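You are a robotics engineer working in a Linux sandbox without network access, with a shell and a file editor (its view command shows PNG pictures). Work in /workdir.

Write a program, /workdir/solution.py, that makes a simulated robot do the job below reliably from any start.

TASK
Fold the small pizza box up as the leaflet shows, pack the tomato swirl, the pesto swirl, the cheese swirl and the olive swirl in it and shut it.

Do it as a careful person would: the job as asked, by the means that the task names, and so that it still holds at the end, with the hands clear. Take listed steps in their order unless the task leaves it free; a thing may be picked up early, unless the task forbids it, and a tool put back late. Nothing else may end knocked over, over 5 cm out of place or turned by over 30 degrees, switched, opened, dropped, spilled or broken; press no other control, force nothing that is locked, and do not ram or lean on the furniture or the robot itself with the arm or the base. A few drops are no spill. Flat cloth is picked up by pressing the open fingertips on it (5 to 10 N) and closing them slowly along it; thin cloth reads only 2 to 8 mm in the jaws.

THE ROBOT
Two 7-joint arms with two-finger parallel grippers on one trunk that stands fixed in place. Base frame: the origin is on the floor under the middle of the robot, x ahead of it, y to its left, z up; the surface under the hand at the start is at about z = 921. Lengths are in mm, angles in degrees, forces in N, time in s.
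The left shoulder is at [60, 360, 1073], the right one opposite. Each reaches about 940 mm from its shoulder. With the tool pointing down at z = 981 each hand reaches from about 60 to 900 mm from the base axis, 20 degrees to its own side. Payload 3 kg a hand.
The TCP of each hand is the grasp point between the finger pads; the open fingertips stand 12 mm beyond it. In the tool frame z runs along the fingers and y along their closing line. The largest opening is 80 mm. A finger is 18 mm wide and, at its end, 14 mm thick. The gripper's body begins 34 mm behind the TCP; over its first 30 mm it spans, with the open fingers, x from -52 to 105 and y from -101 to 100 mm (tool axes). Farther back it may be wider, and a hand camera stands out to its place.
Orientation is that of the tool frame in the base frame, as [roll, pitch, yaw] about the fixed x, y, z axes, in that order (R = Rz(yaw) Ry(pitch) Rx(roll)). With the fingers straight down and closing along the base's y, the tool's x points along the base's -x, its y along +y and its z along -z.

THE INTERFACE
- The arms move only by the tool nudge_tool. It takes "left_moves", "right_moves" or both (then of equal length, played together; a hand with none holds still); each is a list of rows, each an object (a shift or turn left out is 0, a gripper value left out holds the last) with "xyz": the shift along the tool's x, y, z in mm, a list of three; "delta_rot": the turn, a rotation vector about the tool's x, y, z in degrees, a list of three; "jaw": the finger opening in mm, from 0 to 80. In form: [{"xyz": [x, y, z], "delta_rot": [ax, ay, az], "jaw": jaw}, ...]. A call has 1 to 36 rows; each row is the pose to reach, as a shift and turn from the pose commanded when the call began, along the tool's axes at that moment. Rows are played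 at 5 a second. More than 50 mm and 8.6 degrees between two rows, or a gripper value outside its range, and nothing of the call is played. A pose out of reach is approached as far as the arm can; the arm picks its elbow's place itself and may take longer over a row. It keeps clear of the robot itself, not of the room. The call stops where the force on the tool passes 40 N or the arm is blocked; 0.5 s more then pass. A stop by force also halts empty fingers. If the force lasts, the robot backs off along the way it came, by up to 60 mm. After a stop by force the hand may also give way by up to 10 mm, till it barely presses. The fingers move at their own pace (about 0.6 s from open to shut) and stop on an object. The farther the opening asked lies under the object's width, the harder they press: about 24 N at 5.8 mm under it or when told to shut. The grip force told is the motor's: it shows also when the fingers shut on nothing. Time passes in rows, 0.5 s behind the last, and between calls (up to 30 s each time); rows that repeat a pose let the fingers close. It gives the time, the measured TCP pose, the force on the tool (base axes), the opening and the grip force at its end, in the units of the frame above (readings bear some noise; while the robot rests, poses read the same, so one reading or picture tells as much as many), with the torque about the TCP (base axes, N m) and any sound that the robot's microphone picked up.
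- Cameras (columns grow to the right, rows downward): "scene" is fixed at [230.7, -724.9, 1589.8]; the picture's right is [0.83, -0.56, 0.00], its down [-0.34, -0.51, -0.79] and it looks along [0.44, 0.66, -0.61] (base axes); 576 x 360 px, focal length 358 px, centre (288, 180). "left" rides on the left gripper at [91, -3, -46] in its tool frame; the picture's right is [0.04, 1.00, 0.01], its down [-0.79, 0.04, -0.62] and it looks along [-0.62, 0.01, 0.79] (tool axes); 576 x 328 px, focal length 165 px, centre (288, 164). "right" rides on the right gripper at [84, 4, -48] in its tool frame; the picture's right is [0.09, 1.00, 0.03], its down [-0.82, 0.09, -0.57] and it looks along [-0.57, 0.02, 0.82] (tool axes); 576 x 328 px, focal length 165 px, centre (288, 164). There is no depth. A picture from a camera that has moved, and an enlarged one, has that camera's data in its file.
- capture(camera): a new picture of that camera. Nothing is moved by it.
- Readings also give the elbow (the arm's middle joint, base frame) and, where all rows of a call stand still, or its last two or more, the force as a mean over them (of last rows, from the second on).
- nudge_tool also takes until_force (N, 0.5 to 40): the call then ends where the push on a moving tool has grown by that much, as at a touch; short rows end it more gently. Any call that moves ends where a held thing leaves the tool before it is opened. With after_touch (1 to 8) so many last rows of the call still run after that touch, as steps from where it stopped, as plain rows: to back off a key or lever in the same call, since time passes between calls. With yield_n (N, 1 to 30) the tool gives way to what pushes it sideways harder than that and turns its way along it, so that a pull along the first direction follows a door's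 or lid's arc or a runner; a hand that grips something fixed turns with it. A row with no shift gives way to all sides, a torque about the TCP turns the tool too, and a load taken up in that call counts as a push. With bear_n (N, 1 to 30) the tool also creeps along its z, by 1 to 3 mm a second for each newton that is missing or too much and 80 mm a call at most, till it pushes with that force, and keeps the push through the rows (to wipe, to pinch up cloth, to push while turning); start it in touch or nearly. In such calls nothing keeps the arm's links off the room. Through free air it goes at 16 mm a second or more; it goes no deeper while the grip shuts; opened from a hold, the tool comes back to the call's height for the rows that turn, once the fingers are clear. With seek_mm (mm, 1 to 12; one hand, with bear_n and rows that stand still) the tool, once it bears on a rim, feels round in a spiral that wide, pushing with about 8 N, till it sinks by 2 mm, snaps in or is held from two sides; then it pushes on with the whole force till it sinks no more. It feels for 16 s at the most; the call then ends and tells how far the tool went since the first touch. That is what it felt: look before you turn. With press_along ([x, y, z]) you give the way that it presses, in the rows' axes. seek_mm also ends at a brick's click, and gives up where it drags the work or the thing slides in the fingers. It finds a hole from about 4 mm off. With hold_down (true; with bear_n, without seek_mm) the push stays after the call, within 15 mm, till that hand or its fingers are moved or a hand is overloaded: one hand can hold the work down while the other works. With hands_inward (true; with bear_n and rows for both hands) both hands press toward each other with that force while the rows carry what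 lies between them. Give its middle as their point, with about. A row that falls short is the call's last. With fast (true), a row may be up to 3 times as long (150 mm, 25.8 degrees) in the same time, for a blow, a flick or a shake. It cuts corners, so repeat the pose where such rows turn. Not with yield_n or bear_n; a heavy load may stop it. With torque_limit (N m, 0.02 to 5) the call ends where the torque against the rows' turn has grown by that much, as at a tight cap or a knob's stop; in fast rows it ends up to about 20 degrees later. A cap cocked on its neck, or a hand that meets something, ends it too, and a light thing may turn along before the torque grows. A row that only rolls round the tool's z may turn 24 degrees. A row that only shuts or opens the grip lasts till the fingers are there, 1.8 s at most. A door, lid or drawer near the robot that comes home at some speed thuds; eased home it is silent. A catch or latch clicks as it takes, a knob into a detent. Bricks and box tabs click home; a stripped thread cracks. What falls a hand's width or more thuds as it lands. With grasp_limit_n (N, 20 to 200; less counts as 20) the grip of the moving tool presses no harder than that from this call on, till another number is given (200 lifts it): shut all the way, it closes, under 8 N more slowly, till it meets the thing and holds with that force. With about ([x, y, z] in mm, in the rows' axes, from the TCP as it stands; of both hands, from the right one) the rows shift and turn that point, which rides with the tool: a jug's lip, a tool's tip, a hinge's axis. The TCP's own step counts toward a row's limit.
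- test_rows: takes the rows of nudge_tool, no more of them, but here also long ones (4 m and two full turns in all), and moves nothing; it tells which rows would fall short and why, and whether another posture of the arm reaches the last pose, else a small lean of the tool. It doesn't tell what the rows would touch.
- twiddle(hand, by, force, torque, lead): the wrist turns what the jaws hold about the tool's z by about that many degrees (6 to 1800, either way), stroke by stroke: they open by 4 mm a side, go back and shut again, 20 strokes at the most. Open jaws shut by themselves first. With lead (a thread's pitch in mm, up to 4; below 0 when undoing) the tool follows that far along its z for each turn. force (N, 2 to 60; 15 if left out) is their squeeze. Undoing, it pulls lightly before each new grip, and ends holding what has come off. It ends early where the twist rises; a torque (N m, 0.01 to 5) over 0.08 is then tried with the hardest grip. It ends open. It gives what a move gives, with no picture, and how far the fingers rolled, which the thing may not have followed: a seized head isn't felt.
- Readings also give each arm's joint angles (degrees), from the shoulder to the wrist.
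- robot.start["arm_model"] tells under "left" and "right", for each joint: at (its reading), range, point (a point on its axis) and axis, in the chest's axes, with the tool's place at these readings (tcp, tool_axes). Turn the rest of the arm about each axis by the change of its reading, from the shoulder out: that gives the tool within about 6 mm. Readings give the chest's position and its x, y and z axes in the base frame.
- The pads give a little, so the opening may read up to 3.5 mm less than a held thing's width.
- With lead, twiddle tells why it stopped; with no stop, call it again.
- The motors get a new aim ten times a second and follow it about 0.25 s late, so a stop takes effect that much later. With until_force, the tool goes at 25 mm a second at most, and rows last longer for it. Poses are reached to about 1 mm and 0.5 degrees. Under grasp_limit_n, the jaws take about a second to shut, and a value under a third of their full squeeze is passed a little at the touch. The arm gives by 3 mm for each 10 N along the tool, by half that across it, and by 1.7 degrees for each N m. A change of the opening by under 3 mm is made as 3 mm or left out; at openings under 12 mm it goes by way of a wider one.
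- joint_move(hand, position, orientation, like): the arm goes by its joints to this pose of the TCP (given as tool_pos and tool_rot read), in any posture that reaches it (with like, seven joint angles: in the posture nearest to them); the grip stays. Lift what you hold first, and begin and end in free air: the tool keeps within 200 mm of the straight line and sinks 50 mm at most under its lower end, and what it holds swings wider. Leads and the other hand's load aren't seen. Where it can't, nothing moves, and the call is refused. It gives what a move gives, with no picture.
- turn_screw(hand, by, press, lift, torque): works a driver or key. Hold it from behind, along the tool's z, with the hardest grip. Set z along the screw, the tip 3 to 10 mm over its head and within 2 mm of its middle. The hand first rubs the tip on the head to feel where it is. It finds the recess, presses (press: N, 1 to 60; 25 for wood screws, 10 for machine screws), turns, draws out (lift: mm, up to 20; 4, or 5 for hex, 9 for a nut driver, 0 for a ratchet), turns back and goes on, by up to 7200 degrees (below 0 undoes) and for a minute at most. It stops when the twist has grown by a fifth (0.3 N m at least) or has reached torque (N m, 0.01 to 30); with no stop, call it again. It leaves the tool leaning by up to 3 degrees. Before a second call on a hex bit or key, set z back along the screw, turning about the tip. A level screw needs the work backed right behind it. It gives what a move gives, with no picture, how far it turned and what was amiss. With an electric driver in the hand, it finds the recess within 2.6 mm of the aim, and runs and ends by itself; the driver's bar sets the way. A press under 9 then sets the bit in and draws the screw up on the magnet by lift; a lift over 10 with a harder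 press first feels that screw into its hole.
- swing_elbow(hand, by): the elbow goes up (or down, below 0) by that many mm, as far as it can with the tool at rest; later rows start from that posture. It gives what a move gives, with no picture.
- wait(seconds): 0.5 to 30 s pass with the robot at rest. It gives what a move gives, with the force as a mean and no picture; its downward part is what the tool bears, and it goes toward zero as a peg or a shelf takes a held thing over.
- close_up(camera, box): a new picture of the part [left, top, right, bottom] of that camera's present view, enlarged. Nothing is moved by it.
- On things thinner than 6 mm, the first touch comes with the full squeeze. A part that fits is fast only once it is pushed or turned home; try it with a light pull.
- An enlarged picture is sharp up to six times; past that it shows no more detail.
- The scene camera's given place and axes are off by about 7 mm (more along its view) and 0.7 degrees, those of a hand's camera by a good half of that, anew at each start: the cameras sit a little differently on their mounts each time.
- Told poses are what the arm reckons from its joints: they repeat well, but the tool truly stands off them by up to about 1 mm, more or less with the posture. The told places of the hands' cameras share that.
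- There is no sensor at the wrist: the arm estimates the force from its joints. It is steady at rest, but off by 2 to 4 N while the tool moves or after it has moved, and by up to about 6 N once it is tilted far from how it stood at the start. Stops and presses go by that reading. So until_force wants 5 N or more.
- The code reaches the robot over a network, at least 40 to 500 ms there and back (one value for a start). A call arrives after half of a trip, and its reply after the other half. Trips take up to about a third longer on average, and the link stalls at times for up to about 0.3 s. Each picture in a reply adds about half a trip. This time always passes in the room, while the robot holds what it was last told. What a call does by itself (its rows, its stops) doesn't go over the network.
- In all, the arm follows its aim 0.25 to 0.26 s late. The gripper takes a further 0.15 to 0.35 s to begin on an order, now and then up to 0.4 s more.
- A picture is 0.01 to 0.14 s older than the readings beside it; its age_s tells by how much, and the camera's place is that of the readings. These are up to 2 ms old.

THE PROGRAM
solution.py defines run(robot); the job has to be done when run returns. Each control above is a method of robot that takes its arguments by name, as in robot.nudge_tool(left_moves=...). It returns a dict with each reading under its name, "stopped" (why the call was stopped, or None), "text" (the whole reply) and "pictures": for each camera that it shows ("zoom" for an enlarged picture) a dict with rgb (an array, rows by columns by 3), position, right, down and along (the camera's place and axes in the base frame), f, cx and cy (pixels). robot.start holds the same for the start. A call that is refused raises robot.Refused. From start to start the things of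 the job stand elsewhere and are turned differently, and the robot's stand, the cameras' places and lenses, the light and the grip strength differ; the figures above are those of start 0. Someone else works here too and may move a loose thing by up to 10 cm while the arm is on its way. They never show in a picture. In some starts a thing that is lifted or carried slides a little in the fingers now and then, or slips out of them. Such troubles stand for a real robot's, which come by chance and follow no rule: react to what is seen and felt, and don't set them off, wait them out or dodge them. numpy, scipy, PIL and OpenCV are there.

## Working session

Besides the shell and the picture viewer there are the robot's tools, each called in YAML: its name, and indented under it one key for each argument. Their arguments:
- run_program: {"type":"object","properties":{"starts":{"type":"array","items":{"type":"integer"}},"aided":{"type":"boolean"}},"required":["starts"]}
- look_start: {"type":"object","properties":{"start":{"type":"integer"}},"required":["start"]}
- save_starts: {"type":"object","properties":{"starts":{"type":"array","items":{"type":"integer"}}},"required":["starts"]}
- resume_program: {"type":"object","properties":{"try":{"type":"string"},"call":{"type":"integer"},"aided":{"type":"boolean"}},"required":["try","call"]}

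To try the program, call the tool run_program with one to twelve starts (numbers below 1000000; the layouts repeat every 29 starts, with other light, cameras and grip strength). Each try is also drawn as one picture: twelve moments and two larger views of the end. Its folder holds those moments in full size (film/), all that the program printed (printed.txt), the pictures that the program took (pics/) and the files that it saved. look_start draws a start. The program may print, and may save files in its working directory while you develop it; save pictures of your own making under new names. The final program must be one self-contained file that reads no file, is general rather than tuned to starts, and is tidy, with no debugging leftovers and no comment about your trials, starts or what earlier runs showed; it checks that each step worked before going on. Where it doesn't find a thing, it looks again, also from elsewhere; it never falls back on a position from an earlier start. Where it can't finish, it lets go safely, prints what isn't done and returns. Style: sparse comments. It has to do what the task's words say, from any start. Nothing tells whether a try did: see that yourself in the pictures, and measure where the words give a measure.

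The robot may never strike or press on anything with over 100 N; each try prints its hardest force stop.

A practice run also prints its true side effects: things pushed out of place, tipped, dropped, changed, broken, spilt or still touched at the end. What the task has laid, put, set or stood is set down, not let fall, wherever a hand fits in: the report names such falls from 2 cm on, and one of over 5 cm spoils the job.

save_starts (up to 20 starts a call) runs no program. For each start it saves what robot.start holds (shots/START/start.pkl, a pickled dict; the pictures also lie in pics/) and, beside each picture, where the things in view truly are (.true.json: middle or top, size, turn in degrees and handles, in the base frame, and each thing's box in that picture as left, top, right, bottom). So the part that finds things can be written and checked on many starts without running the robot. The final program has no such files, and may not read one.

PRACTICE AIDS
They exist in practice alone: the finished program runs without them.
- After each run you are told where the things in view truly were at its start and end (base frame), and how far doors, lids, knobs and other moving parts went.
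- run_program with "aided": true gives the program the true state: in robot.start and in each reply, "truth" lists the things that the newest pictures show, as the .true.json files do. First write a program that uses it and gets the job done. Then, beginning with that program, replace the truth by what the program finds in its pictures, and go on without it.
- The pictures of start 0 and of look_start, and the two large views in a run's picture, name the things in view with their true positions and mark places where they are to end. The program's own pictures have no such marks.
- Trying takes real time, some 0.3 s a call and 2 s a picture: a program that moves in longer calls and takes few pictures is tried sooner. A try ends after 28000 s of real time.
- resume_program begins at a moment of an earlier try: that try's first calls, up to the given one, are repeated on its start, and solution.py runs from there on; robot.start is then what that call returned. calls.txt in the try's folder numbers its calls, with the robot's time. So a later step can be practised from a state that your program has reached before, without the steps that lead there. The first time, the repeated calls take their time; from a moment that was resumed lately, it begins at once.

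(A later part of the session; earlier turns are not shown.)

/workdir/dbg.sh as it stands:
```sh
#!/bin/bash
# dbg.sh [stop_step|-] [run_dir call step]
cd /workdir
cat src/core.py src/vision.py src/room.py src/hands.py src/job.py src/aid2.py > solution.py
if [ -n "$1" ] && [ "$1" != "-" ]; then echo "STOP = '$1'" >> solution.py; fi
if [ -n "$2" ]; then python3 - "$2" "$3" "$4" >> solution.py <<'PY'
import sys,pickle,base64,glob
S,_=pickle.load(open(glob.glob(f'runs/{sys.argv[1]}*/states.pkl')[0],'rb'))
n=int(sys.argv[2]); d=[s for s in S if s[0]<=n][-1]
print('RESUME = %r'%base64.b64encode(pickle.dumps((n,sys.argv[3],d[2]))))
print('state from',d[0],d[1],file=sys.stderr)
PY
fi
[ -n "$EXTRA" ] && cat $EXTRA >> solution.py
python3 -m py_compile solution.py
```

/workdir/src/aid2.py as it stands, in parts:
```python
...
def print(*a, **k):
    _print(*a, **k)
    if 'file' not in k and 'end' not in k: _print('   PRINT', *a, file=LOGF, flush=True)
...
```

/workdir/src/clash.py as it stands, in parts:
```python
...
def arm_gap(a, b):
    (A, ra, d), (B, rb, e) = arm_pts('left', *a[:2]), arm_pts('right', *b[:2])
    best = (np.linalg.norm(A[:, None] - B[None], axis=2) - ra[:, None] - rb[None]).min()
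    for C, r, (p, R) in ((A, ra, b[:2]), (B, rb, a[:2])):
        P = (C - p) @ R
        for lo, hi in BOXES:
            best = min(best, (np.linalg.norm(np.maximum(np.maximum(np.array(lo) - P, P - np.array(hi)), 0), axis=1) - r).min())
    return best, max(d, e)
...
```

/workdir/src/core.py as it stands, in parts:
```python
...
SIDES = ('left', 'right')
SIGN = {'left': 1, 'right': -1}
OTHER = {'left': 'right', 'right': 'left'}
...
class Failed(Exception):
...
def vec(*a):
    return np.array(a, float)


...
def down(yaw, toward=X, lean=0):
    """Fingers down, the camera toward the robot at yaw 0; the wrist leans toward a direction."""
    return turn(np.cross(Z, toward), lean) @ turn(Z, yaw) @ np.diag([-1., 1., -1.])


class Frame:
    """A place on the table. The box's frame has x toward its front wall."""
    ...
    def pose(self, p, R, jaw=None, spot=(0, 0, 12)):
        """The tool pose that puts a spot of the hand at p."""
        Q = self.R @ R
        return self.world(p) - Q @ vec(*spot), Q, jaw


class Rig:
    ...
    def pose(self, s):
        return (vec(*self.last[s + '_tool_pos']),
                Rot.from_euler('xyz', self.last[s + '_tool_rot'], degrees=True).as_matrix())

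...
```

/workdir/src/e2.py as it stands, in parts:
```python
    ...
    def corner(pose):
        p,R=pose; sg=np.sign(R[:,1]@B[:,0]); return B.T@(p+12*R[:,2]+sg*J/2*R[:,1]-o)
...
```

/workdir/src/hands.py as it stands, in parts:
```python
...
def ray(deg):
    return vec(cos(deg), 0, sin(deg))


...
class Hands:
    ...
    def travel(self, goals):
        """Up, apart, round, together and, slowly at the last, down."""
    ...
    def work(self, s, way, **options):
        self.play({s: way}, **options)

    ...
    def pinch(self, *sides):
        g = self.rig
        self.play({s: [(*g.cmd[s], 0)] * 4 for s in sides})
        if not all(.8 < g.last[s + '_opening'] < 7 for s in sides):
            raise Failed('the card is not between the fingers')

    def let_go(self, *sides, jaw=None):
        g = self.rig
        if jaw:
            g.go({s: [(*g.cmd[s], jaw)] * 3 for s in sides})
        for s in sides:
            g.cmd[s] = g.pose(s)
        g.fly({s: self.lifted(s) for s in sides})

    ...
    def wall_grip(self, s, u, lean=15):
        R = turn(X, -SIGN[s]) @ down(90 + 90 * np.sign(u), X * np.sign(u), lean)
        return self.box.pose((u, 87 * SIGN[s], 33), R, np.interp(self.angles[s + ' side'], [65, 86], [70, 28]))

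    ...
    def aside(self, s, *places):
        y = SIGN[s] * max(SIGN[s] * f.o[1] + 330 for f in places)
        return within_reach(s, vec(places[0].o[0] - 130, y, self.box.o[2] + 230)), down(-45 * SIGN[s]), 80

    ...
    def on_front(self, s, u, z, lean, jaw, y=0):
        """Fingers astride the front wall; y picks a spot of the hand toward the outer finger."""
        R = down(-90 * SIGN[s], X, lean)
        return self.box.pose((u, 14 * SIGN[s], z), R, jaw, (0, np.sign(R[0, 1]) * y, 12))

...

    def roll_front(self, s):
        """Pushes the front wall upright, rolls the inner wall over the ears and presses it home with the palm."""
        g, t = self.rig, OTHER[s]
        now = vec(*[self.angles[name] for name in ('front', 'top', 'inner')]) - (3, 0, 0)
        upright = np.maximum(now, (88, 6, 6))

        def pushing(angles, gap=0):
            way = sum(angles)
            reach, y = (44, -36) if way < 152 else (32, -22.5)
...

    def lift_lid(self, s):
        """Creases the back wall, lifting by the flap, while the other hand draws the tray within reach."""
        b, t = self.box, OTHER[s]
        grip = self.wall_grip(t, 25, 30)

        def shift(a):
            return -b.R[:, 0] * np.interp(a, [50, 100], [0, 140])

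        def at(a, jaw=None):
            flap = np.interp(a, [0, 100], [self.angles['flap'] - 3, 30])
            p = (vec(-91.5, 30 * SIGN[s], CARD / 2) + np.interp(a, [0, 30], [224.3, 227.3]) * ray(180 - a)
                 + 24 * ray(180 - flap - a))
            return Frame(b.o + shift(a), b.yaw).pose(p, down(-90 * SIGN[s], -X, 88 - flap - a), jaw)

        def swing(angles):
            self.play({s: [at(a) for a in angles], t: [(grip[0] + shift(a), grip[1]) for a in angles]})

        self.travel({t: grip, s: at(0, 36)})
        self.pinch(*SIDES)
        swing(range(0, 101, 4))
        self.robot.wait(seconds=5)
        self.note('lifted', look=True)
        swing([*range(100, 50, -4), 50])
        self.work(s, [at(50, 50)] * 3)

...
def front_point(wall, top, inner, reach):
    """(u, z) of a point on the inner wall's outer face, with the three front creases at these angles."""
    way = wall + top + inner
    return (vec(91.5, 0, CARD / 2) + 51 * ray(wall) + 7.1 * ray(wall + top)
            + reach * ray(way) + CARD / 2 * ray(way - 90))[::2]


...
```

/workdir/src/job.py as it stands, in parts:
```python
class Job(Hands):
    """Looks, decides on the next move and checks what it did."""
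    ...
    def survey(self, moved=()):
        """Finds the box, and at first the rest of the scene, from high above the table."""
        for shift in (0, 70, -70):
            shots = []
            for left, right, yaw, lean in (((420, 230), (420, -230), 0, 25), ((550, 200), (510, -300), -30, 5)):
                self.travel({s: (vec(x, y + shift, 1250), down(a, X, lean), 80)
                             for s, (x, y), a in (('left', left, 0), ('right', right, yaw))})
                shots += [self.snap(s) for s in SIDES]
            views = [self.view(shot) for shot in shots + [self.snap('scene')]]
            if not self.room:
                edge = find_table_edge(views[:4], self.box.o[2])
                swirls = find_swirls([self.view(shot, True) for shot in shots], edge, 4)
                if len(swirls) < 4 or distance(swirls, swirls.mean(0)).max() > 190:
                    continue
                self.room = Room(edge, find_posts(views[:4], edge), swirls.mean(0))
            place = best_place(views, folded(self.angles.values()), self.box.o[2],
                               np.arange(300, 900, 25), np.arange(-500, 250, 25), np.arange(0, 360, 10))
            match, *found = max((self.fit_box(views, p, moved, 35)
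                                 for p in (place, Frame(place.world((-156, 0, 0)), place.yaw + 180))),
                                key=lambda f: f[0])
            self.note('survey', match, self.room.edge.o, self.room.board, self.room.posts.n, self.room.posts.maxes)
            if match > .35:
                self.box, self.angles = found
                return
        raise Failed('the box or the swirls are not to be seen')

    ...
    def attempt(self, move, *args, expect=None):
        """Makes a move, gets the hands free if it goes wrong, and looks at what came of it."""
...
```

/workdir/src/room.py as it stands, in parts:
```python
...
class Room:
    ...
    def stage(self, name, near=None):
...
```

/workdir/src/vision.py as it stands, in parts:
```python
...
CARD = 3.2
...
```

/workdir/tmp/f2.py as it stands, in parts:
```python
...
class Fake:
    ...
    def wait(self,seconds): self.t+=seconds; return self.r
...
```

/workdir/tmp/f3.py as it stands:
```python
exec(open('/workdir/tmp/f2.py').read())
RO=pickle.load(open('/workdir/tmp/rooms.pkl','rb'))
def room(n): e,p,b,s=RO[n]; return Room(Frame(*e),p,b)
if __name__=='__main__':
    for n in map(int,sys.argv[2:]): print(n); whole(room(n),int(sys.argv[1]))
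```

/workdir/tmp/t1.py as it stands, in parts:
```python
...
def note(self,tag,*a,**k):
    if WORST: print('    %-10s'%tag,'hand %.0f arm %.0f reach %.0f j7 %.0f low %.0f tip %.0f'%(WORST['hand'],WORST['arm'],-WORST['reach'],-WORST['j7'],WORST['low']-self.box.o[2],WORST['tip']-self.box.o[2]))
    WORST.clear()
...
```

```bash
cd /workdir && cat > lg.sh <<'E'
#!/bin/bash
# lg.sh [run-prefix] : compact log
cd /workdir; d=$(ls -d runs/${1}* | tail -1); echo $d
sed -E 's/ +/ /g; s/\[ /[/g; s/ \]/]/g; s/\. / /g; s/\.\]/]/g; s/ \(the readings are from after the stop\)//; s/; the commanded pose is now the measured one//; s/true-est/d/' $d/log.txt | cut -c1-${2:-260}
E
chmod +x lg.sh; ./lg.sh
```

```text
runs/061_start1
227 526 ==== fold_front
227 526 >> roll_front right front
232 542 level | l [-59.5 87.1 33.3] F [-3 -0 6] j2.8 | r [78.3 -14.2 49.5] F [6 0 9] j44.8 | d [0.1 -0.4 -0.2] 0.1 front 91 top 25 inner 64 ls 89 lfe 92 lbe 98 rs 79 rfe 94 rbe 95
233 ! stopped in row 9 (right hand): the force on the tool passed its limit at 45 N
234 ! stopped in row 7 (right hand): the force on the tool passed its limit at 43 N
235 ! stopped in row 3 (right hand): the held thing left the tool
236 ! stopped in row 9 (right hand): the held thing left the tool
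238 552 down | l [-57.7 88.4 33.5] F [-3 0 2] j2.8 | r [82.7 -14 15.6] F [3 -1 5] j29.2 | d [2.2 1.4 -0.2] 0.3 front 90 top 35 inner 120 ls 89 lfe 90 lbe 98 rs 87 rfe 90 rbe 95
240 554 shut 12.0 7.6 | l [-57.5 88.4 33.5] F [-1 1 1] j2.8 | r [88.9 -14.4 15.9] F [1 -1 2] j12.0 | d [1.9 1.2 -0.2] 0.2 front 90 top 52 inner 122 ls 89 lfe 90 lbe 98 rs 87 rfe 90 rbe 95
241 ! stopped in row 2 (right hand): the held thing left the tool
243 557 palm 12.0 0.0 38.9 | l [-58 88.7 33.7] F [-0 1 2] j2.8 | r [89.8 -14.1 15.3] F [4 -2 9] j8.8 | d [1.4 1.6 -0.2] 0.3 front 91 top 58 inner 122 ls 89 lfe 90 lbe 98 rs 88 rfe 90 rbe 95
245 558 palm 10.0 0.0 39.4 | l [-58 88.7 33.8] F [-0 2 2] j2.8 | r [89.8 -14 15.2] F [2 -4 14] j8.8 | d [1.4 1.6 -0.2] 0.3 front 90 top 58 inner 121 ls 89 lfe 90 lbe 98 rs 88 rfe 90 rbe 95
247 559 palm 8.0 0.0 39.3 | l [-58.2 88.5 33.6] F [-0 2 2] j2.8 | r [89.8 -13.9 15.2] F [3 -2 18] j8.8 | d [1.4 1.6 -0.2] 0.3 front 90 top 59 inner 121 ls 89 lfe 90 lbe 98 rs 88 rfe 90 rbe 95
249 560 palm 6.0 0.0 39.1 | l [-58.2 88.5 33.6] F [-0 2 2] j2.8 | r [89.8 -13.9 15.2] F [3 -4 22] j8.8 | d [1.4 1.6 -0.2] 0.3 front 90 top 59 inner 121 ls 89 lfe 90 lbe 98 rs 88 rfe 90 rbe 95
251 562 palm 4.0 0.0 38.9 | l [-58.2 88.6 33.7] F [-0 3 2] j2.8 | r [89.8 -13.5 15] F [2 -5 26] j8.8 | d [1.3 1.7 -0.2] 0.2 front 90 top 59 inner 120 ls 89 lfe 90 lbe 98 rs 88 rfe 90 rbe 95
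257 572 SEEN 0.83 [464.7 -51.1 926.2] -35.5 d [0.1 0 -0.2] 0.2 *front 52/52 *top 31/32 *inner 72/71 *ls 83/82 *lfe 88/86 *rs 82/80 *rfe 88/85
257 572 >> roll_front right front
262 585 level | l [-57.8 86.8 33.4] F [-1 -1 1] j2.8 | r [77.4 -13.9 43.2] F [1 -3 10] j45.6 | d [-0.5 -0.4 -0.2] -0.2 front 82 inner 73 ls 89 lfe 89 lbe 98 rs 86 rfe 118 rbe 95
263 ! stopped in row 9 (right hand): the force on the tool passed its limit at 47 N
264 ! stopped in row 5 (right hand): the force on the tool passed its limit at 47 N
265 ! stopped in row 13 (right hand): the held thing left the tool
267 593 down | l [-56.4 87 33.6] F [1 -1 1] j2.8 | r [81.9 -14 14.6] F [2 -1 1] j29.2 | d [1 -0.1 -0.2] 0.0 tilt 1 front 89 inner 110 ls 90 lfe 90 lbe 98 rs 87 rfe 90 rbe 95
268 ! stopped in row 6 (right hand): the held thing left the tool
269 ! stopped in row 1 (right hand): the held thing left the tool
271 597 shut 10.4 8.0 | l [-57.1 87.6 33.6] F [-2 2 2] j2.8 | r [88.1 -14.2 14.6] F [3 -0 3] j10.4 | d [0.7 0.9 -0.2] 0.2 front 90 top 56 inner 122 ls 89 lfe 90 lbe 98 rs 88 rfe 90 rbe 95
273 599 palm 12.0 0.0 3.7 | l [-57 87.4 33.5] F [-1 2 2] j2.8 | r [88.5 -14.1 12.1] F [1 2 2] j11.6 | d [1 0.9 -0.2] 0.3 front 90 top 55 inner 121 ls 89 lfe 90 lbe 98 rs 88 rfe 90 rbe 95
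275 600 palm 10.0 0.0 2.2 | l [-57.2 87.5 33.5] F [-1 2 2] j2.8 | r [88.6 -14 11.8] F [0 1 5] j11.2 | d [1 0.9 -0.2] 0.3 front 90 top 56 inner 120 ls 89 lfe 90 lbe 98 rs 88 rfe 90 rbe 95
276 ! stopped in row 2 (right hand): the held thing left the tool
278 603 palm 8.0 0.0 2.5 | l [-57.1 87.5 33.5] F [-1 2 2] j2.8 | r [88.5 -13.7 10.8] F [-0 -1 9] j11.2 | d [1 0.9 -0.2] 0.3 front 90 top 57 inner 120 ls 89 lfe 90 lbe 98 rs 88 rfe 90 rbe 95
280 604 palm 6.0 0.0 2.1 | l [-57.2 87.5 33.6] F [-1 3 2] j2.8 | r [88.6 -13.4 10.7] F [-1 -2 13] j11.0 | d [1 0.9 -0.2] 0.3 front 90 top 57 inner 120 ls 89 lfe 90 lbe 98 rs 88 rfe 90 rbe 95
282 605 palm 4.0 0.0 2.1 | l [-57.2 87.5 33.6] F [-0 3 2] j2.8 | r [88.7 -13.4 10.6] F [-0 -1 17] j11.0 | d [1 0.9 -0.2] 0.3 front 90 top 58 inner 119 ls 89 lfe 90 lbe 98 rs 88 rfe 90 rbe 95
284 606 palm 2.0 0.0 1.1 | l [-57.2 87.5 33.6] F [0 3 2] j2.8 | r [88.7 -13.3 10.5] F [-0 -2 19] j11.0 | d [1 0.9 -0.2] 0.3 front 90 top 60 inner 117 ls 89 lfe 90 lbe 98 rs 88 rfe 90 rbe 95
286 607 palm 0.0 0.0 3.3 | l [-57.2 87.5 33.7] F [0 3 2] j2.8 | r [88.7 -13.3 10] F [-1 -3 23] j11.2 | d [0.9 1 -0.2] 0.5 front 90 top 64 inner 113 ls 89 lfe 90 lbe 98 rs 88 rfe 90 rbe 95
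292 617 SEEN 0.84 [463.8 -50.4 926.2] -35.5 d [0.3 -0.2 -0.2] 0.2 *front 52/52 *top 34/34 *inner 72/71 *ls 82/82 *lfe 88/86 *rs 83/80 *rfe 88/85
292 617 >> roll_front right front
297 630 level | l [-58 87 33.1] F [0 -0 0] j2.8 | r [77.4 -14.3 42.3] F [2 -1 6] j44.8 | d [0.2 -0.3 -0.2] 0.1 front 83 inner 72 ls 89 lfe 89 lbe 98 rs 88 rfe 123 rbe 95
298 ! stopped in row 9 (right hand): the force on the tool passed its limit at 49 N
299 ! stopped in row 14 (right hand): the held thing left the tool
301 637 down | l [-57.4 87.1 33.1] F [0 -0 0] j2.8 | r [81.3 -14 13.1] F [3 1 1] j29.6 | d [0.4 0.1 -0.2] -0.0 front 89 inner 109 ls 89 lfe 90 lbe 98 rs 87 rfe 90 rbe 95
303 640 shut 11.8 3.3 | l [-57.2 87.2 33.2] F [-1 1 1] j2.8 | r [88.6 -13.7 15.3] F [4 -2 2] j11.8 | d [1.3 0.5 -0.2] 0.6 front 90 top 54 inner 121 ls 89 lfe 90 lbe 98 rs 88 rfe 90 rbe 95
305 641 palm 12.0 0.0 2.1 | l [-57.5 87.2 33.2] F [0 0 1] j2.8 | r [88.6 -13.4 13.9] F [3 -0 4] j11.6 | d [1.1 0.8 -0.2] 0.5 front 90 top 56 inner 120 ls 89 lfe 90 lbe 98 rs 88 rfe 90 rbe 95
307 642 palm 10.0 0.0 2.0 | l [-57.4 87.2 33.2] F [0 0 1] j2.8 | r [88.6 -13.1 12.7] F [3 -1 2] j11.4 | d [1.1 0.8 -0.2] 0.5 front 90 top 56 inner 120 ls 89 lfe 90 lbe 98 rs 88 rfe 90 rbe 95
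309 643 palm 8.0 0.0 2.3 | l [-57.4 87.2 33.2] F [0 0 1] j2.8 | r [88.8 -13.3 10.9] F [3 -1 6] j11.4 | d [1.1 0.8 -0.2] 0.5 front 90 top 56 inner 120 ls 89 lfe 90 lbe 98 rs 88 rfe 90 rbe 95
311 644 palm 6.0 0.0 1.9 | l [-57.4 87.2 33.2] F [1 1 1] j2.8 | r [88.9 -13 10.8] F [1 -4 9] j11.4 | d [1.1 0.8 -0.2] 0.5 front 90 top 57 inner 119 ls 89 lfe 90 lbe 98 rs 88 rfe 90 rbe 95
313 645 palm 4.0 0.0 2.5 | l [-57.4 87.2 33.2] F [1 1 1] j2.8 | r [89 -12.9 10.6] F [1 -3 13] j11.4 | d [1.1 0.8 -0.2] 0.5 front 90 top 58 inner 118 ls 89 lfe 90 lbe 98 rs 88 rfe 90 rbe 95
315 646 palm 2.0 0.0 2.2 | l [-57.4 87.2 33.2] F [2 1 1] j2.8 | r [89 -12.7 10.4] F [1 -4 17] j11.6 | d [1.1 0.8 -0.2] 0.5 front 90 top 61 inner 116 ls 89 lfe 90 lbe 98 rs 88 rfe 90 rbe 95
317 647 palm 0.0 0.0 2.6 | l [-57.4 87.2 33.3] F [2 1 1] j2.8 | r [89.1 -12.9 10.1] F [0 -6 21] j11.6 | d [1.1 0.8 -0.2] 0.5 front 90 top 64 inner 112 ls 89 lfe 90 lbe 98 rs 88 rfe 90 rbe 95
323 657 SEEN 0.83 [464.4 -51.7 926.2] -35.5 d [0.3 0.6 -0.2] 0.4 *front 53/52 *top 27/35 *inner 78/71 *ls 82/82 *lfe 88/86 *rs 81/80 *rfe 88/85
323 657 >> roll_front right front
328 671 level | l [-58.2 87.3 33] F [2 1 1] j2.8 | r [77.5 -13.9 41.7] F [0 -0 14] j46.0 | d [-0.4 0.1 -0.2] -0.0 front 83 inner 72 ls 89 lfe 89 lbe 97 rs 88 rfe 123 rbe 95
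329 ! stopped in row 9 (right hand): the force on the tool passed its limit at 50 N
330 ! stopped in row 5 (right hand): the force on the tool passed its limit at 46 N
332 678 down | l [-56.4 88.1 33.1] F [-1 1 1] j2.8 | r [80.8 -12.1 17.8] F [5 3 10] j29.8 | d [0.9 0.8 -0.2] -0.1 front 90 inner 108 ls 89 lfe 90 lbe 97 rs 86 rfe 91 rbe 95
334 680 shut 11.6 2.9 | l [-56.4 88 33.1] F [-2 1 -0] j2.8 | r [87.8 -13.3 15] F [5 -1 5] j11.6 | d [0.6 0.1 -0.2] -0.6 front 90 top 56 inner 120 ls 89 lfe 90 lbe 97 rs 88 rfe 90 rbe 95
336 681 palm 12.0 0.0 2.9 | l [-56.4 88.2 33.1] F [-1 1 -0] j2.8 | r [88.1 -12.9 12.5] F [5 1 5] j11.4 | d [0.9 0.3 -0.2] -0.4 front 90 top 56 inner 120 ls 89 lfe 90 lbe 97 rs 88 rfe 90 rbe 95
338 682 palm 10.0 0.0 3.2 | l [-56.3 88.1 33.1] F [-1 0 0] j2.8 | r [88.2 -13.3 10.9] F [2 1 5] j11.4 | d [0.9 0.3 -0.2] -0.4 front 90 top 57 inner 120 ls 89 lfe 90 lbe 97 rs 88 rfe 90 rbe 95
340 683 palm 8.0 0.0 1.9 | l [-56.3 88.1 33.2] F [-1 1 -0] j2.8 | r [88.3 -13.2 10.7] F [1 -2 10] j11.2 | d [0.8 0.5 -0.2] -0.2 front 90 top 57 inner 119 ls 89 lfe 90 lbe 97 rs 88 rfe 90 rbe 95
342 684 palm 6.0 0.0 1.9 | l [-56.4 88.2 33.2] F [-0 1 -0] j2.8 | r [88.3 -13.1 10.6] F [0 -3 12] j11.2 | d [0.8 0.5 -0.2] -0.2 front 90 top 58 inner 119 ls 89 lfe 90 lbe 97 rs 88 rfe 90 rbe 95
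344 685 palm 4.0 0.0 2.5 | l [-56.4 88.2 33.2] F [0 1 -0] j2.8 | r [88.4 -12.9 10.5] F [1 -1 16] j11.4 | d [0.8 0.5 -0.2] -0.2 front 90 top 60 inner 117 ls 89 lfe 90 lbe 97 rs 88 rfe 90 rbe 95
346 686 palm 2.0 0.0 3.2 | l [-56.5 88.1 33.2] F [0 1 -0] j2.8 | r [88.3 -13 10.2] F [0 -2 19] j11.6 | d [0.8 0.5 -0.2] -0.2 front 90 top 63 inner 114 ls 89 lfe 90 lbe 97 rs 88 rfe 90 rbe 95
348 687 palm 0.0 0.0 4.0 | l [-56.5 88.1 33.1] F [1 3 1] j2.8 | r [88.3 -12.9 9.9] F [-1 -4 24] j11.8 | d [0.8 0.5 -0.2] -0.2 front 90 top 67 inner 110 ls 89 lfe 90 lbe 97 rs 88 rfe 90 rbe 95
354 698 SEEN 0.83 [465 -52.2 926.2] -35.7 d [0.3 0.3 -0.2] 0.2 *front 51/52 *top 40/36 *inner 68/71 *ls 84/82 *lfe 88/86 *rs 84/80 *rfe 88/85
354 698 >> roll_front right front
359 711 level | l [-57.5 86.7 32.5] F [-0 -0 -0] j2.8 | r [77.7 -13.5 41.4] F [2 -2 8] j44.8 | d [-0.4 -0.5 -0.2] 0.1 front 85 inner 70 ls 89 lfe 89 lbe 97 rs 91 rfe 129 rbe 95
360 ! stopped in row 8 (right hand): the force on the tool passed its limit at 48 N
362 718 down | l [-56.9 86.9 32.2] F [-2 1 4] j2.8 | r [80.8 -14.5 11.8] F [3 0 1] j28.6 | d [-0.2 -0.8 -0.2] -0.0 front 89 inner 108 ls 89 lfe 90 lbe 97 rs 87 rfe 90 rbe 95
364 720 shut 11.6 2.7 | l [-56.6 87 32.2] F [1 -0 4] j2.8 | r [87.6 -13.6 13.4] F [2 1 2] j11.6 | d [0.7 -0.2 -0.2] -0.0 tilt 1 front 90 top 56 inner 120 ls 90 lfe 90 lbe 97 rs 88 rfe 90 rbe 95
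366 721 palm 12.0 0.0 1.7 | l [-56.5 86.8 32.2] F [1 -0 5] j2.8 | r [88 -13.4 11.4] F [0 -0 4] j11.2 | d [0.5 -0.1 -0.2] 0.1 front 90 top 56 inner 120 ls 89 lfe 90 lbe 97 rs 88 rfe 90 rbe 95
368 722 palm 10.0 0.0 2.5 | l [-56.6 86.9 32.2] F [2 0 4] j2.8 | r [88 -13.1 10.5] F [1 -1 6] j11.2 | d [0.5 -0.1 -0.2] 0.1 front 90 top 57 inner 119 ls 89 lfe 90 lbe 97 rs 88 rfe 90 rbe 95
370 723 palm 8.0 0.0 1.5 | l [-56.6 87 32.2] F [1 -0 5] j2.8 | r [88 -13 10.4] F [1 -1 9] j11.2 | d [0.5 -0.1 -0.2] 0.1 front 90 top 58 inner 119 ls 89 lfe 90 lbe 97 rs 88 rfe 90 rbe 95
372 724 palm 6.0 0.0 2.5 | l [-56.6 87 32.2] F [3 -0 5] j2.8 | r [88 -12.8 10.2] F [0 -1 12] j11.4 | d [0.5 -0.1 -0.2] 0.1 front 90 top 60 inner 117 ls 89 lfe 90 lbe 97 rs 88 rfe 90 rbe 95
374 726 palm 4.0 0.0 3.1 | l [-56.7 86.9 32.2] F [1 -0 4] j2.8 | r [88.1 -12.8 10] F [-0 -4 17] j11.6 | d [0.5 -0.1 -0.2] 0.1 front 90 top 63 inner 114 ls 89 lfe 90 lbe 97 rs 88 rfe 90 rbe 95
376 727 palm 2.0 0.0 3.9 | l [-56.6 86.8 32.2] F [2 -1 3] j2.8 | r [88.1 -12.7 9.7] F [-2 -6 22] j11.6 | d [0.5 -0.1 -0.2] 0.1 front 90 top 66 inner 111 ls 89 lfe 90 lbe 97 rs 88 rfe 90 rbe 95
378 728 palm 0.0 0.0 3.1 | l [-56.7 86.8 32.2] F [3 -0 2] j2.8 | r [88.2 -12.7 9.5] F [-3 -7 24] j11.6 | d [0.5 -0.1 -0.2] 0.1 front 90 top 68 inner 109 ls 89 lfe 90 lbe 97 rs 88 rfe 90 rbe 95
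384 738 SEEN 0.83 [465.5 -54 926.2] -35.9 d [0 0.1 -0.2] 0.3 *front 53/52 *top 35/36 *inner 73/71 *ls 83/82 *lfe 88/86 *rs 82/80 *rfe 88/85
384 738 >> roll_front right front
389 751 level | l [-57.3 86.7 33.2] F [1 -1 2] j2.8 | r [78.4 -13.5 43.1] F [1 0 8] j44.8 | d [-1.1 -0.7 -0.2] -0.1 front 80 inner 71 ls 89 lfe 89 lbe 97 rs 88 rfe 122 rbe 95
390 ! stopped in row 9 (right hand): the force on the tool passed its limit at 44 N
391 ! stopped in row 6 (right hand): the force on the tool passed its limit at 53 N
392 ! stopped in row 12 (right hand): the held thing left the tool
394 760 down | l [-56.5 86.9 33.4] F [-0 1 0] j2.8 | r [81.2 -13.6 15] F [1 -0 5] j29.2 | d [0.3 -0.2 -0.2] 0.0 front 89 inner 107 ls 89 lfe 90 lbe 97 rs 87 rfe 90 rbe 95
396 762 shut 11.6 2.0 | l [-56.2 87 33.5] F [0 1 0] j2.8 | r [88.1 -13.3 15.4] F [1 0 1] j11.6 | d [0.8 -0.3 -0.2] -0.1 front 90 inner 120 ls 89 lfe 90 lbe 97 rs 88 rfe 90 rbe 95
398 763 palm 12.0 0.0 0.9 | l [-56.2 86.9 33.3] F [1 1 0] j2.8 | r [88.7 -13.6 12.4] F [-2 1 2] j11.2 | d [1.2 -0.1 -0.2] 0.1 front 90 top 58 inner 119 ls 89 lfe 90 lbe 97 rs 88 rfe 90 rbe 95
400 764 palm 10.0 0.0 0.9 | l [-56.3 87 33.3] F [1 1 0] j2.8 | r [88.4 -13.5 11.2] F [1 1 2] j11.4 | d [1 0.1 -0.2] 0.2 front 90 top 58 inner 119 ls 89 lfe 90 lbe 97 rs 88 rfe 90 rbe 95
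402 765 palm 8.0 0.0 0.8 | l [-56.3 87 33.3] F [1 1 0] j2.8 | r [88.4 -13.4 10.6] F [1 1 5] j11.2 | d [1 0.1 -0.2] 0.2 front 90 top 58 inner 118 ls 89 lfe 90 lbe 97 rs 88 rfe 90 rbe 95
404 766 palm 6.0 0.0 1.2 | l [-56.3 87 33.3] F [1 1 0] j2.8 | r [88.5 -13.2 10.4] F [-0 -1 9] j11.4 | d [1 0.1 -0.2] 0.2 front 90 top 60 inner 117 ls 89 lfe 90 lbe 97 rs 88 rfe 90 rbe 95
406 767 palm 4.0 0.0 2.1 | l [-56.3 87 33.3] F [2 1 0] j2.8 | r [88.4 -13.1 10.1] F [1 0 12] j11.6 | d [1 0.1 -0.2] 0.2 front 90 top 63 inner 114 ls 89 lfe 90 lbe 97 rs 88 rfe 90 rbe 95
408 768 palm 2.0 0.0 2.8 | l [-56.3 87 33.4] F [2 1 0] j2.8 | r [88.4 -13 9.8] F [-0 -1 17] j11.6 | d [1 0.1 -0.2] 0.2 front 90 top 66 inner 111 ls 89 lfe 90 lbe 97 rs 88 rfe 90 rbe 95
410 770 palm 0.0 0.0 2.5 | l [-56.4 86.9 33.4] F [2 1 0] j2.8 | r [88.5 -12.9 9.7] F [-0 -2 19] j11.8 | d [1 0.1 -0.2] 0.2 front 90 top 68 inner 109 ls 89 lfe 90 lbe 97 rs 88 rfe 90 rbe 95
416 779 SEEN 0.82 [464.1 -53.6 926.2] -36.1 d [0.3 0.1 -0.2] 0.4 *front 52/52 *top 39/37 *inner 70/71 *ls 83/82 *lfe 88/86 *rs 83/80 *rfe 88/85
416 779 FAILED the tabs did not click home
 PRINT Stopped: the tabs did not click home Not done: the front wall, the wings and flap, packing the swirls, shutting the lid.
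```

```bash
cd /workdir
python3 - <<'E'
h=open('src/hands.py').read()
a=h.index('    def roll_front('); b=h.index('    def lift_lid(')
h=h[:a]+'''    def curl_front(self, s):
        """Creases the wall's top by turning the pinched inner wall; else the inner crease would take all the bend."""
        wall = self.angles['front']

        def at(way, reach=24, jaw=None):
            u, _, z = vec(91.5, 0, CARD / 2) + 51 * ray(wall) + (7.1 + reach) * ray(way)
            return self.box.pose((u, 0, z), down(-90 * SIGN[s], X, 90 - way), jaw)

        first = max(50, wall + self.angles['top'] + self.angles['inner'])
        self.travel({s: at(first, 64, 50), OTHER[s]: self.aside(OTHER[s], self.box)})
        self.work(s, [at(first)], mm=12)
        self.pinch(s)
        self.work(s, [at(a) for a in np.linspace(first, 140, 16)])
        self.robot.wait(seconds=6)
        self.note('curled', look=True)
        self.work(s, [at(a) for a in np.linspace(140, 102, 7)] + [at(102, jaw=40)] * 4 + [at(102, 70)], mm=15)

    def roll_front(self, s):
        """Pushes the front wall upright, rolls the inner wall over the ears and presses it home with the palm."""
        g, t = self.rig, OTHER[s]
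        now = vec(*[self.angles[name] for name in ('front', 'top', 'inner')]) - (3, 0, 0)
        upright = np.maximum(now + (0, 10, 4), (87, 0, 0))
        level = upright + vec(0, .7, .3) * max(0, 186 - upright.sum())

        def pushing(angles, gap=0):
            way = sum(angles)
            reach, y = (44, -36) if way < 155 else (31, -22.5)
            p = front_point(*angles, reach) + gap * ray(way - 90)[::2]
            return self.on_front(s, *p, np.interp(way, [42, 100, 155, 186], [12, 22, 25, 15]), 45, y)

        way = [pushing(now, 16)] + [pushing(a) for a in (*np.linspace(now, upright, 6), *np.linspace(upright, level, 6))]
        self.travel({t: self.wall_grip(t, -58, 22), s: way[0]})
        self.pinch(t)
        self.work(s, way, mm=6, tries=2)
        self.note('level', look=True)
        self.work(s, [self.on_front(s, 96.5, 43, 12, 32, 16)] * 4
                  + [self.on_front(s, *p, 32, 16) for p in ((96, 34, 5), (95.5, 24, 0), (96.5, 15, -7))], mm=2.5, tries=3)
        self.note('down', look=True)
        self.work(s, [self.on_front(s, 94, 15, -5, 11, 11)] + [self.on_front(s, 88.2, 15, 0, None)] * 5, tries=2)
        self.note('shut', g.last[s + '_opening'], g.last[s + '_gripper_force'], look=True)
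        if g.last[s + '_opening'] > 14:
            raise Failed('the inner wall did not go down')
        for z in (8, 4, 0):
            self.work(s, [self.on_front(s, 88.2, z, 0, None)] * 2, mm=2)
            self.note('palm', z, g.clicks, g.last[s + '_gripper_force'], look=True)
        self.work(s, [self.on_front(s, 88.2, 12, 0, None)] + [self.on_front(s, 88.2, 12, 0, 64)] * 4)
        self.let_go(*SIDES, jaw=64)

'''+h[b:]
open('src/hands.py','w').write(h)
j=open('src/job.py').read()
j=j.replace('''                continue
            self.attempt(self.roll_front''','''                continue
            if self.angles['top'] + self.angles['inner'] < 35:
                self.attempt(self.curl_front, 'right', expect={'front': self.angles['front'], 'top': 50})
                continue
            self.attempt(self.roll_front''')
open('src/job.py','w').write(j)
E
cat > tmp/x3.py <<'E'

def run(robot):
    self = Job(robot)
    self.attempt(self.curl_front, 'right', expect={'front': self.angles['front'], 'top': 50})
    self.attempt(self.roll_front, 'right', expect={'front': 90, 'top': 85, 'inner': 95, 'left side': 89, 'right side': 89, 'left front ear': 90, 'right front ear': 90})
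E
EXTRA=tmp/x3.py ./dbg.sh fold_front 056_start1 227 fold_front
```

```text
state from 227 roll_front
```

resume_program:
  try: "056_start1"
  call: 227
  aided: true

```text
start 1: the program ran to its end; ended at 594 s after 34 calls; force stops 1, the hardest at 42 N; side effects: none; picture: runs/062_start1/film.png
truly, at the start (base frame, mm): small pizza box middle [556.0, -290.0, 927.0], turned -44.0 degrees; tomato swirl middle [664.0, 213.0, 951.0], turned -161.0 degrees; small pizza box inside top [557.0, -289.0, 929.0], turned -44.0 degrees; pesto swirl middle [732.0, 266.0, 951.0], turned 15.0 degrees; cheese swirl middle [648.0, 313.0, 951.0], turned 91.0 degrees; olive swirl middle [705.0, 378.0, 951.0], turned 15.0 degrees; small serving board middle [693.0, 294.0, 932.0], turned -153.0 degrees; small pizza box back wall middle [638.0, -206.0, 927.0], turned to -0.0 degrees (shut 90.0, open 0.0); small pizza box right side middle [636.0, -369.0, 927.0], turned to 0.0 degrees (shut 90.0, open 0.0); small pizza box right back ear middle [717.0, -285.0, 927.0], turned to 0.0 degrees (shut 90.0, open 0.0); small pizza box left side middle [475.0, -212.0, 927.0], turned to 0.0 degrees (shut 90.0, open 0.0); small pizza box left back ear middle [557.0, -129.0, 927.0], turned to 0.0 degrees (shut 90.0, open 0.0); small pizza box front wall middle [474.0, -374.0, 927.0], turned to -0.0 degrees (shut 90.0, open 0.0); small pizza box right front ear middle [554.0, -453.0, 927.0], turned to -0.0 degrees (shut 90.0, open 0.0); small pizza box lid middle [716.0, -126.0, 927.0], turned to 0.0 degrees (shut 90.0, open 0.0); pop-up socket tower middle [637.0, -544.0, 990.0], slid to 160.0 (shut 0.0, open -6.0)
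truly, at the end (base frame, mm): small pizza box middle [457.0, -48.0, 927.0], turned 55.0 degrees; tomato swirl middle [664.0, 213.0, 951.0], turned -161.0 degrees; small pizza box inside top [456.0, -47.0, 929.0], turned 55.0 degrees; pesto swirl middle [732.0, 266.0, 951.0], turned 15.0 degrees; cheese swirl middle [648.0, 313.0, 951.0], turned 91.0 degrees; olive swirl middle [705.0, 378.0, 951.0], turned 15.0 degrees; small pizza box right side middle [509.0, 25.0, 953.0], turned to 82.3 degrees (shut 90.0, open 0.0); small pizza box left side middle [405.0, -122.0, 952.0], turned to 79.6 degrees (shut 90.0, open 0.0); small pizza box left back ear middle [351.0, -50.0, 957.0], turned to 94.9 degrees (shut 90.0, open 0.0); small pizza box right back ear middle [424.0, 51.0, 956.0], turned to 97.4 degrees (shut 90.0, open 0.0); small pizza box left front ear middle [495.0, -151.0, 958.0], turned to 85.0 degrees (shut 90.0, open 0.0); small pizza box right front ear middle [566.0, -50.0, 956.0], turned to 86.2 degrees (shut 90.0, open 0.0); small pizza box inner wall middle [540.0, -107.0, 985.0], turned to 69.8 degrees (shut 90.0, open 0.0); small pizza box front wall middle [545.0, -110.0, 947.0], turned to 52.1 degrees (shut 90.0, open 0.0); small pizza box back wall middle [362.0, 20.0, 927.0], turned to 0.0 degrees (shut 90.0, open 0.0); small pizza box left lid wing middle [209.0, 3.0, 927.0], turned to 0.2 degrees (shut 90.0, open 0.0)
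truly, parts that move: small pizza box back wall turns from 90 (shut) to 0 (open) degrees: -0 at the start, -0.4 to 0.2 on the way, 0 at the end; small pizza box right side turns from 90 (shut) to 0 (open) degrees: 0 at the start, 0 to 88.7 on the way, 82.3 at the end; small pizza box right back ear turns from 90 (shut) to 0 (open) degrees: 0 at the start, 0 to 97.7 on the way, 97.4 at the end; small pizza box left side turns from 90 (shut) to 0 (open) degrees: 0 at the start, 0 to 87.9 on the way, 79.6 at the end; small pizza box left back ear turns from 90 (shut) to 0 (open) degrees: 0 at the start, 0 to 95.3 on the way, 94.9 at the end; small pizza box front wall turns from 90 (shut) to 0 (open) degrees: -0 at the start, -0 to 90.6 on the way, 52.1 at the end; small pizza box right front ear turns from 90 (shut) to 0 (open) degrees: -0 at the start, -0 to 90.2 on the way, 86.2 at the end; small pizza box lid turns from 90 (shut) to 0 (open) degrees: 0 at the start, 0 to 0 on the way, 0 at the end
```

```bash
cd /workdir && ./lg.sh
```

```text
runs/062_start1
227 526 >> curl_front right front
233 544 curled | r [103.6 -0.3 59.5] F [5 0 6] j2.8 | d [-8 0.5 -0.2] -0.2 front 46 top 11 inner 83 ls 82 lfe 86 lbe 98 rs 78 rfe 85 rbe 95
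237 553 SEEN 0.78 [457.9 -48.7 926.2] -35.7 d [0.6 0 -0.2] 0.2 *front 41/45 *top 49/1 inner 0/47
237 553 >> roll_front right front
242 567 level | l [-59.1 86.5 33.3] F [-1 2 1] j2.8 | r [78.9 -14 51.1] F [4 -3 13] j44.8 | d [0.1 -1 -0.2] 0.0 front 91 top 8 inner 87 ls 88 lfe 90 lbe 97 rs 78 rfe 91 rbe 95
243 ! stopped in row 15 (right hand): the force on the tool passed its limit at 42 N
245 574 down | l [-58.1 86.7 33.4] F [2 0 2] j2.8 | r [80.8 -11.3 23] F [2 1 24] j33.6 | d [2.5 0.1 -0.2] 1.0 front 90 top 35 inner 112 ls 88 lfe 90 lbe 97 rs 85 rfe 91 rbe 95
246 ! stopped in row 6 (right hand): the held thing left the tool
247 ! stopped in row 1 (right hand): the held thing left the tool
249 579 shut 11.6 4.2 | l [-58.1 87.6 34.2] F [-2 2 0] j2.8 | r [88.5 -14.5 14.5] F [3 0 3] j11.6 | d [1.3 0.1 -0.2] 0.2 tilt 1 front 90 top 55 inner 120 ls 89 lfe 90 lbe 97 rs 88 rfe 90 rbe 95
251 581 palm 8.0 0.0 3.0 | l [-58.5 87.6 33.6] F [-2 2 -1] j2.8 | r [88.2 -14 10.8] F [1 -3 9] j11.2 | d [0.8 0.4 -0.2] 0.3 front 90 top 56 inner 120 ls 89 lfe 90 lbe 97 rs 88 rfe 90 rbe 95
253 582 palm 4.0 0.0 2.8 | l [-58.4 87.6 33.7] F [-1 2 -1] j2.8 | r [88.3 -13.5 10.6] F [1 -5 16] j11.2 | d [1 0.5 -0.2] 0.4 front 90 top 57 inner 120 ls 89 lfe 90 lbe 97 rs 88 rfe 90 rbe 95
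255 583 palm 0.0 0.0 2.8 | l [-58.4 87.6 33.8] F [0 3 -1] j2.8 | r [88.5 -13.3 10.4] F [-1 -8 23] j11.2 | d [1 0.5 -0.2] 0.4 front 90 top 60 inner 117 ls 89 lfe 90 lbe 97 rs 88 rfe 90 rbe 95
261 594 SEEN 0.82 [457.1 -47.9 926.2] -35.6 d [0.2 -0.2 -0.2] 0.2 *front 53/52 *top 30/32 *inner 72/70 *ls 82/82 *lfe 88/86 *rs 82/80 *rfe 88/85
```

```bash
cd /workdir
python3 - <<'E'
h=open('src/hands.py').read()
a=h.index('    def curl_front('); b=h.index('    def lift_lid(')
h=h[:a]+'''    def roll_front(self, s):
        """Pushes the front wall upright, rolls the inner wall over the ears and presses it home with the palm.

        The other hand bears on both back ears, which keeps the sides upright and so the front ears low.
        """
        g, t = self.rig, OTHER[s]
        now = vec(*[self.angles[name] for name in ('front', 'top', 'inner')]) - (3, 0, 0)
        upright = np.maximum(now + (0, 5, 4), (91, 0, 0))
        level = upright + vec(0, .9, .1) * max(0, 180 - upright.sum())

        def pushing(angles, gap=0):
            way = sum(angles)
            if way < 90:
                p = front_point(*angles, 49) + (gap, -np.interp(way, [45, 90], [9, 17]))
            else:
                p = front_point(*angles, 32) + gap * ray(way - 90)[::2]
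            return self.on_front(s, *p, 0, 32, -29.5)

        def on_ears(z):
            return self.box.pose((-84, 0, z), down(0, -X, 14), 80)

        way = [pushing(now, 14)] + [pushing(a) for a in (*np.linspace(now, upright, 6), *np.linspace(upright, level, 9))]
        self.travel({t: on_ears(62), s: way[0]})
        self.note('before')
        self.work(t, [on_ears(48.5)], mm=2.5)
        self.note('ears', look=True)
        self.work(s, way[:7], mm=6, tries=2)
        self.note('upright', look=True)
        self.work(s, way[7:12], mm=4, tries=2)
        self.note('half', look=True)
        self.work(s, way[12:], mm=4, tries=2)
        self.note('level', look=True)
        for p in ((96, 44, 0), (95.5, 34, 0), (95.5, 24, 0), (96.5, 15, -7)):
            self.work(s, [self.on_front(s, *p, 32, 16)], mm=2.5, tries=3)
            self.note('down', look=True)
        self.work(s, [self.on_front(s, 94, 16, -5, 11, 11)] + [self.on_front(s, 88.2, 18, 0, None)] * 5, tries=2)
        self.note('shut', g.last[s + '_opening'], g.last[s + '_gripper_force'], look=True)
        if g.last[s + '_opening'] > 14:
            raise Failed('the inner wall did not go down')
        for z in (8, 4, 0):
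            self.work(s, [self.on_front(s, 88.2, z, 0, None)] * 2, mm=2)
            self.note('palm', z, g.clicks, g.last[s + '_gripper_force'], look=True)
        self.work(s, [self.on_front(s, 88.2, 12, 0, None)] + [self.on_front(s, 88.2, 12, 0, 64)] * 4)
        self.let_go(*SIDES)

'''+h[b:]
open('src/hands.py','w').write(h)
j=open('src/job.py').read()
j=j.replace('''            if self.angles['top'] + self.angles['inner'] < 35:
                self.attempt(self.curl_front, 'right', expect={'front': self.angles['front'], 'top': 50})
                continue
''','')
open('src/job.py','w').write(j)
E
sed -i '/curl_front/d' tmp/x3.py; python3 tmp/f3.py 1 1 | grep roll
EXTRA=tmp/x3.py ./dbg.sh fold_front 056_start1 227 fold_front
```

```text
    roll_front front hand 10 arm -23 reach 552 j7 56 near 359 t 41state from 227 roll_front
```

```bash
cd /workdir && cat > tmp/c3.py <<'E'
__name__='x'
exec(open('/workdir/tmp/f3.py').read())
j=Job(Fake())
for n in (1,26,20,18):
  g=room(n).stage('tray')
  for dy in (0,-9):
    j.box=Frame((*g.o[:2],921),g.yaw+dy); print(n,g.o,j.box.yaw)
    for hl in (14,22,28):
        print('  ',hl,[round(arm_gap(j.box.pose((-84,0,49),down(0,-X,hl)),j.box.pose((u,v,z),down(90,X,l)))[0]) for v in(-14,-30) for u,z,l in((80,15,-7),(80,15,0),(80,15,6),(78,45,0),(78,45,8))])
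E
python3 tmp/c3.py
```

```text
1 [470. -50.   0.] -36.0
   14 [-23, 1, 25, 7, 39, -13, 6, 27, 11, 41]
   22 [-4, 23, 47, 32, 65, 3, 26, 49, 35, 67]
   28 [11, 38, 61, 50, 83, 15, 40, 64, 53, 84]
1 [470. -50.   0.] -45.0
   14 [-6, 14, 35, 19, 49, 5, 21, 40, 26, 53]
   22 [11, 34, 56, 43, 74, 19, 40, 61, 49, 78]
   28 [24, 48, 71, 60, 91, 31, 53, 74, 65, 94]
26 [470. -50.   0.] -36.0
   14 [-23, 1, 25, 7, 39, -13, 6, 27, 11, 41]
   22 [-4, 23, 47, 32, 65, 3, 26, 49, 35, 67]
   28 [11, 38, 61, 50, 83, 15, 40, 64, 53, 84]
26 [470. -50.   0.] -45.0
   14 [-6, 14, 35, 19, 49, 5, 21, 40, 26, 53]
   22 [11, 34, 56, 43, 74, 19, 40, 61, 49, 78]
   28 [24, 48, 71, 60, 91, 31, 53, 74, 65, 94]
20 [ 420. -160.    0.] -42.0
   14 [-29, -3, 21, 3, 35, -21, 0, 22, 5, 36]
   22 [-8, 19, 44, 29, 62, -4, 21, 45, 30, 63]
   28 [7, 35, 57, 47, 80, 10, 36, 60, 48, 81]
20 [ 420. -160.    0.] -51.0
   14 [-13, 7, 29, 13, 43, -3, 13, 33, 18, 46]
   22 [4, 28, 51, 38, 69, 12, 33, 54, 42, 71]
   28 [18, 43, 66, 55, 87, 24, 46, 68, 58, 89]
18 [460. -60.   0.] -36.0
   14 [-23, 1, 24, 6, 38, -14, 5, 27, 10, 40]
   22 [-4, 22, 47, 32, 65, 2, 25, 49, 35, 66]
   28 [10, 37, 61, 50, 83, 15, 40, 63, 52, 84]
18 [460. -60.   0.] -45.0
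   14 [-7, 13, 34, 18, 48, 4, 20, 39, 25, 52]
   22 [10, 34, 56, 43, 73, 18, 39, 60, 48, 77]
   28 [23, 48, 70, 60, 91, 30, 52, 74, 64, 94]
```

```bash
cd /workdir && sed -i 's/down(0, -X, 14), 80)/down(0, -X, 25), 80)/; s/(96.5, 15, -7))/(95.5, 13, 0))/; s/self.on_front(s, 94, 16, -5, 11, 11)/self.on_front(s, 94, 15, 0, 11, 11)/; s/self.on_front(s, 88.2, 18, 0, None)\] \* 5/self.on_front(s, 88.2, 16, 0, None)] * 5/' src/hands.py; python3 tmp/f3.py 1 1 | grep roll
EXTRA=tmp/x3.py ./dbg.sh fold_front 056_start1 227 fold_front
```

```text
    roll_front front hand 35 arm 30 reach 552 j7 56 near 359 t 40state from 227 roll_front
```

resume_program:
  try: "056_start1"
  call: 227
  aided: true

```text
start 1: the program ran to its end; ended at 569 s after 33 calls; force stops 1, the hardest at 43 N; side effects: none; picture: runs/063_start1/film.png
truly, at the start (base frame, mm): small pizza box middle [556.0, -290.0, 927.0], turned -44.0 degrees; tomato swirl middle [664.0, 213.0, 951.0], turned -161.0 degrees; small pizza box inside top [557.0, -289.0, 929.0], turned -44.0 degrees; pesto swirl middle [732.0, 266.0, 951.0], turned 15.0 degrees; cheese swirl middle [648.0, 313.0, 951.0], turned 91.0 degrees; olive swirl middle [705.0, 378.0, 951.0], turned 15.0 degrees; small serving board middle [693.0, 294.0, 932.0], turned -153.0 degrees; small pizza box back wall middle [638.0, -206.0, 927.0], turned to -0.0 degrees (shut 90.0, open 0.0); small pizza box right side middle [636.0, -369.0, 927.0], turned to 0.0 degrees (shut 90.0, open 0.0); small pizza box right back ear middle [717.0, -285.0, 927.0], turned to 0.0 degrees (shut 90.0, open 0.0); small pizza box left side middle [475.0, -212.0, 927.0], turned to 0.0 degrees (shut 90.0, open 0.0); small pizza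 box left back ear middle [557.0, -129.0, 927.0], turned to 0.0 degrees (shut 90.0, open 0.0); small pizza box front wall middle [474.0, -374.0, 927.0], turned to -0.0 degrees (shut 90.0, open 0.0); small pizza box right front ear middle [554.0, -453.0, 927.0], turned to -0.0 degrees (shut 90.0, open 0.0); small pizza box lid middle [716.0, -126.0, 927.0], turned to 0.0 degrees (shut 90.0, open 0.0); pop-up socket tower middle [637.0, -544.0, 990.0], slid to 160.0 (shut 0.0, open -6.0)
truly, at the end (base frame, mm): small pizza box middle [464.0, -51.0, 927.0], turned 54.0 degrees; tomato swirl middle [664.0, 213.0, 951.0], turned -161.0 degrees; small pizza box inside top [462.0, -50.0, 929.0], turned 54.0 degrees; pesto swirl middle [732.0, 266.0, 951.0], turned 15.0 degrees; cheese swirl middle [648.0, 313.0, 951.0], turned 91.0 degrees; olive swirl middle [705.0, 378.0, 951.0], turned 15.0 degrees; small pizza box right side middle [516.0, 22.0, 953.0], turned to 82.3 degrees (shut 90.0, open 0.0); small pizza box left side middle [410.0, -125.0, 952.0], turned to 79.6 degrees (shut 90.0, open 0.0); small pizza box left back ear middle [357.0, -52.0, 957.0], turned to 95.1 degrees (shut 90.0, open 0.0); small pizza box right back ear middle [431.0, 49.0, 956.0], turned to 97.5 degrees (shut 90.0, open 0.0); small pizza box left front ear middle [501.0, -154.0, 958.0], turned to 84.5 degrees (shut 90.0, open 0.0); small pizza box right front ear middle [572.0, -54.0, 956.0], turned to 86.3 degrees (shut 90.0, open 0.0); small pizza box inner wall middle [545.0, -109.0, 986.0], turned to 69.4 degrees (shut 90.0, open 0.0); small pizza box front wall middle [551.0, -113.0, 948.0], turned to 52.6 degrees (shut 90.0, open 0.0); small pizza box back wall middle [368.0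, 18.0, 927.0], turned to -0.0 degrees (shut 90.0, open 0.0); small pizza box left lid wing middle [215.0, 2.0, 927.0], turned to 0.2 degrees (shut 90.0, open 0.0)
truly, parts that move: small pizza box back wall turns from 90 (shut) to 0 (open) degrees: -0 at the start, -0.2 to 0.3 on the way, -0 at the end; small pizza box right side turns from 90 (shut) to 0 (open) degrees: 0 at the start, 0 to 87.8 on the way, 82.3 at the end; small pizza box right back ear turns from 90 (shut) to 0 (open) degrees: 0 at the start, 0 to 100.7 on the way, 97.5 at the end; small pizza box left side turns from 90 (shut) to 0 (open) degrees: 0 at the start, 0 to 87.8 on the way, 79.6 at the end; small pizza box left back ear turns from 90 (shut) to 0 (open) degrees: 0 at the start, 0 to 100.8 on the way, 95.1 at the end; small pizza box front wall turns from 90 (shut) to 0 (open) degrees: -0 at the start, -0 to 92.4 on the way, 52.6 at the end; small pizza box right front ear turns from 90 (shut) to 0 (open) degrees: -0 at the start, -0 to 110 on the way, 86.3 at the end; small pizza box lid turns from 90 (shut) to 0 (open) degrees: 0 at the start, 0 to 0 on the way, 0 at the end
```

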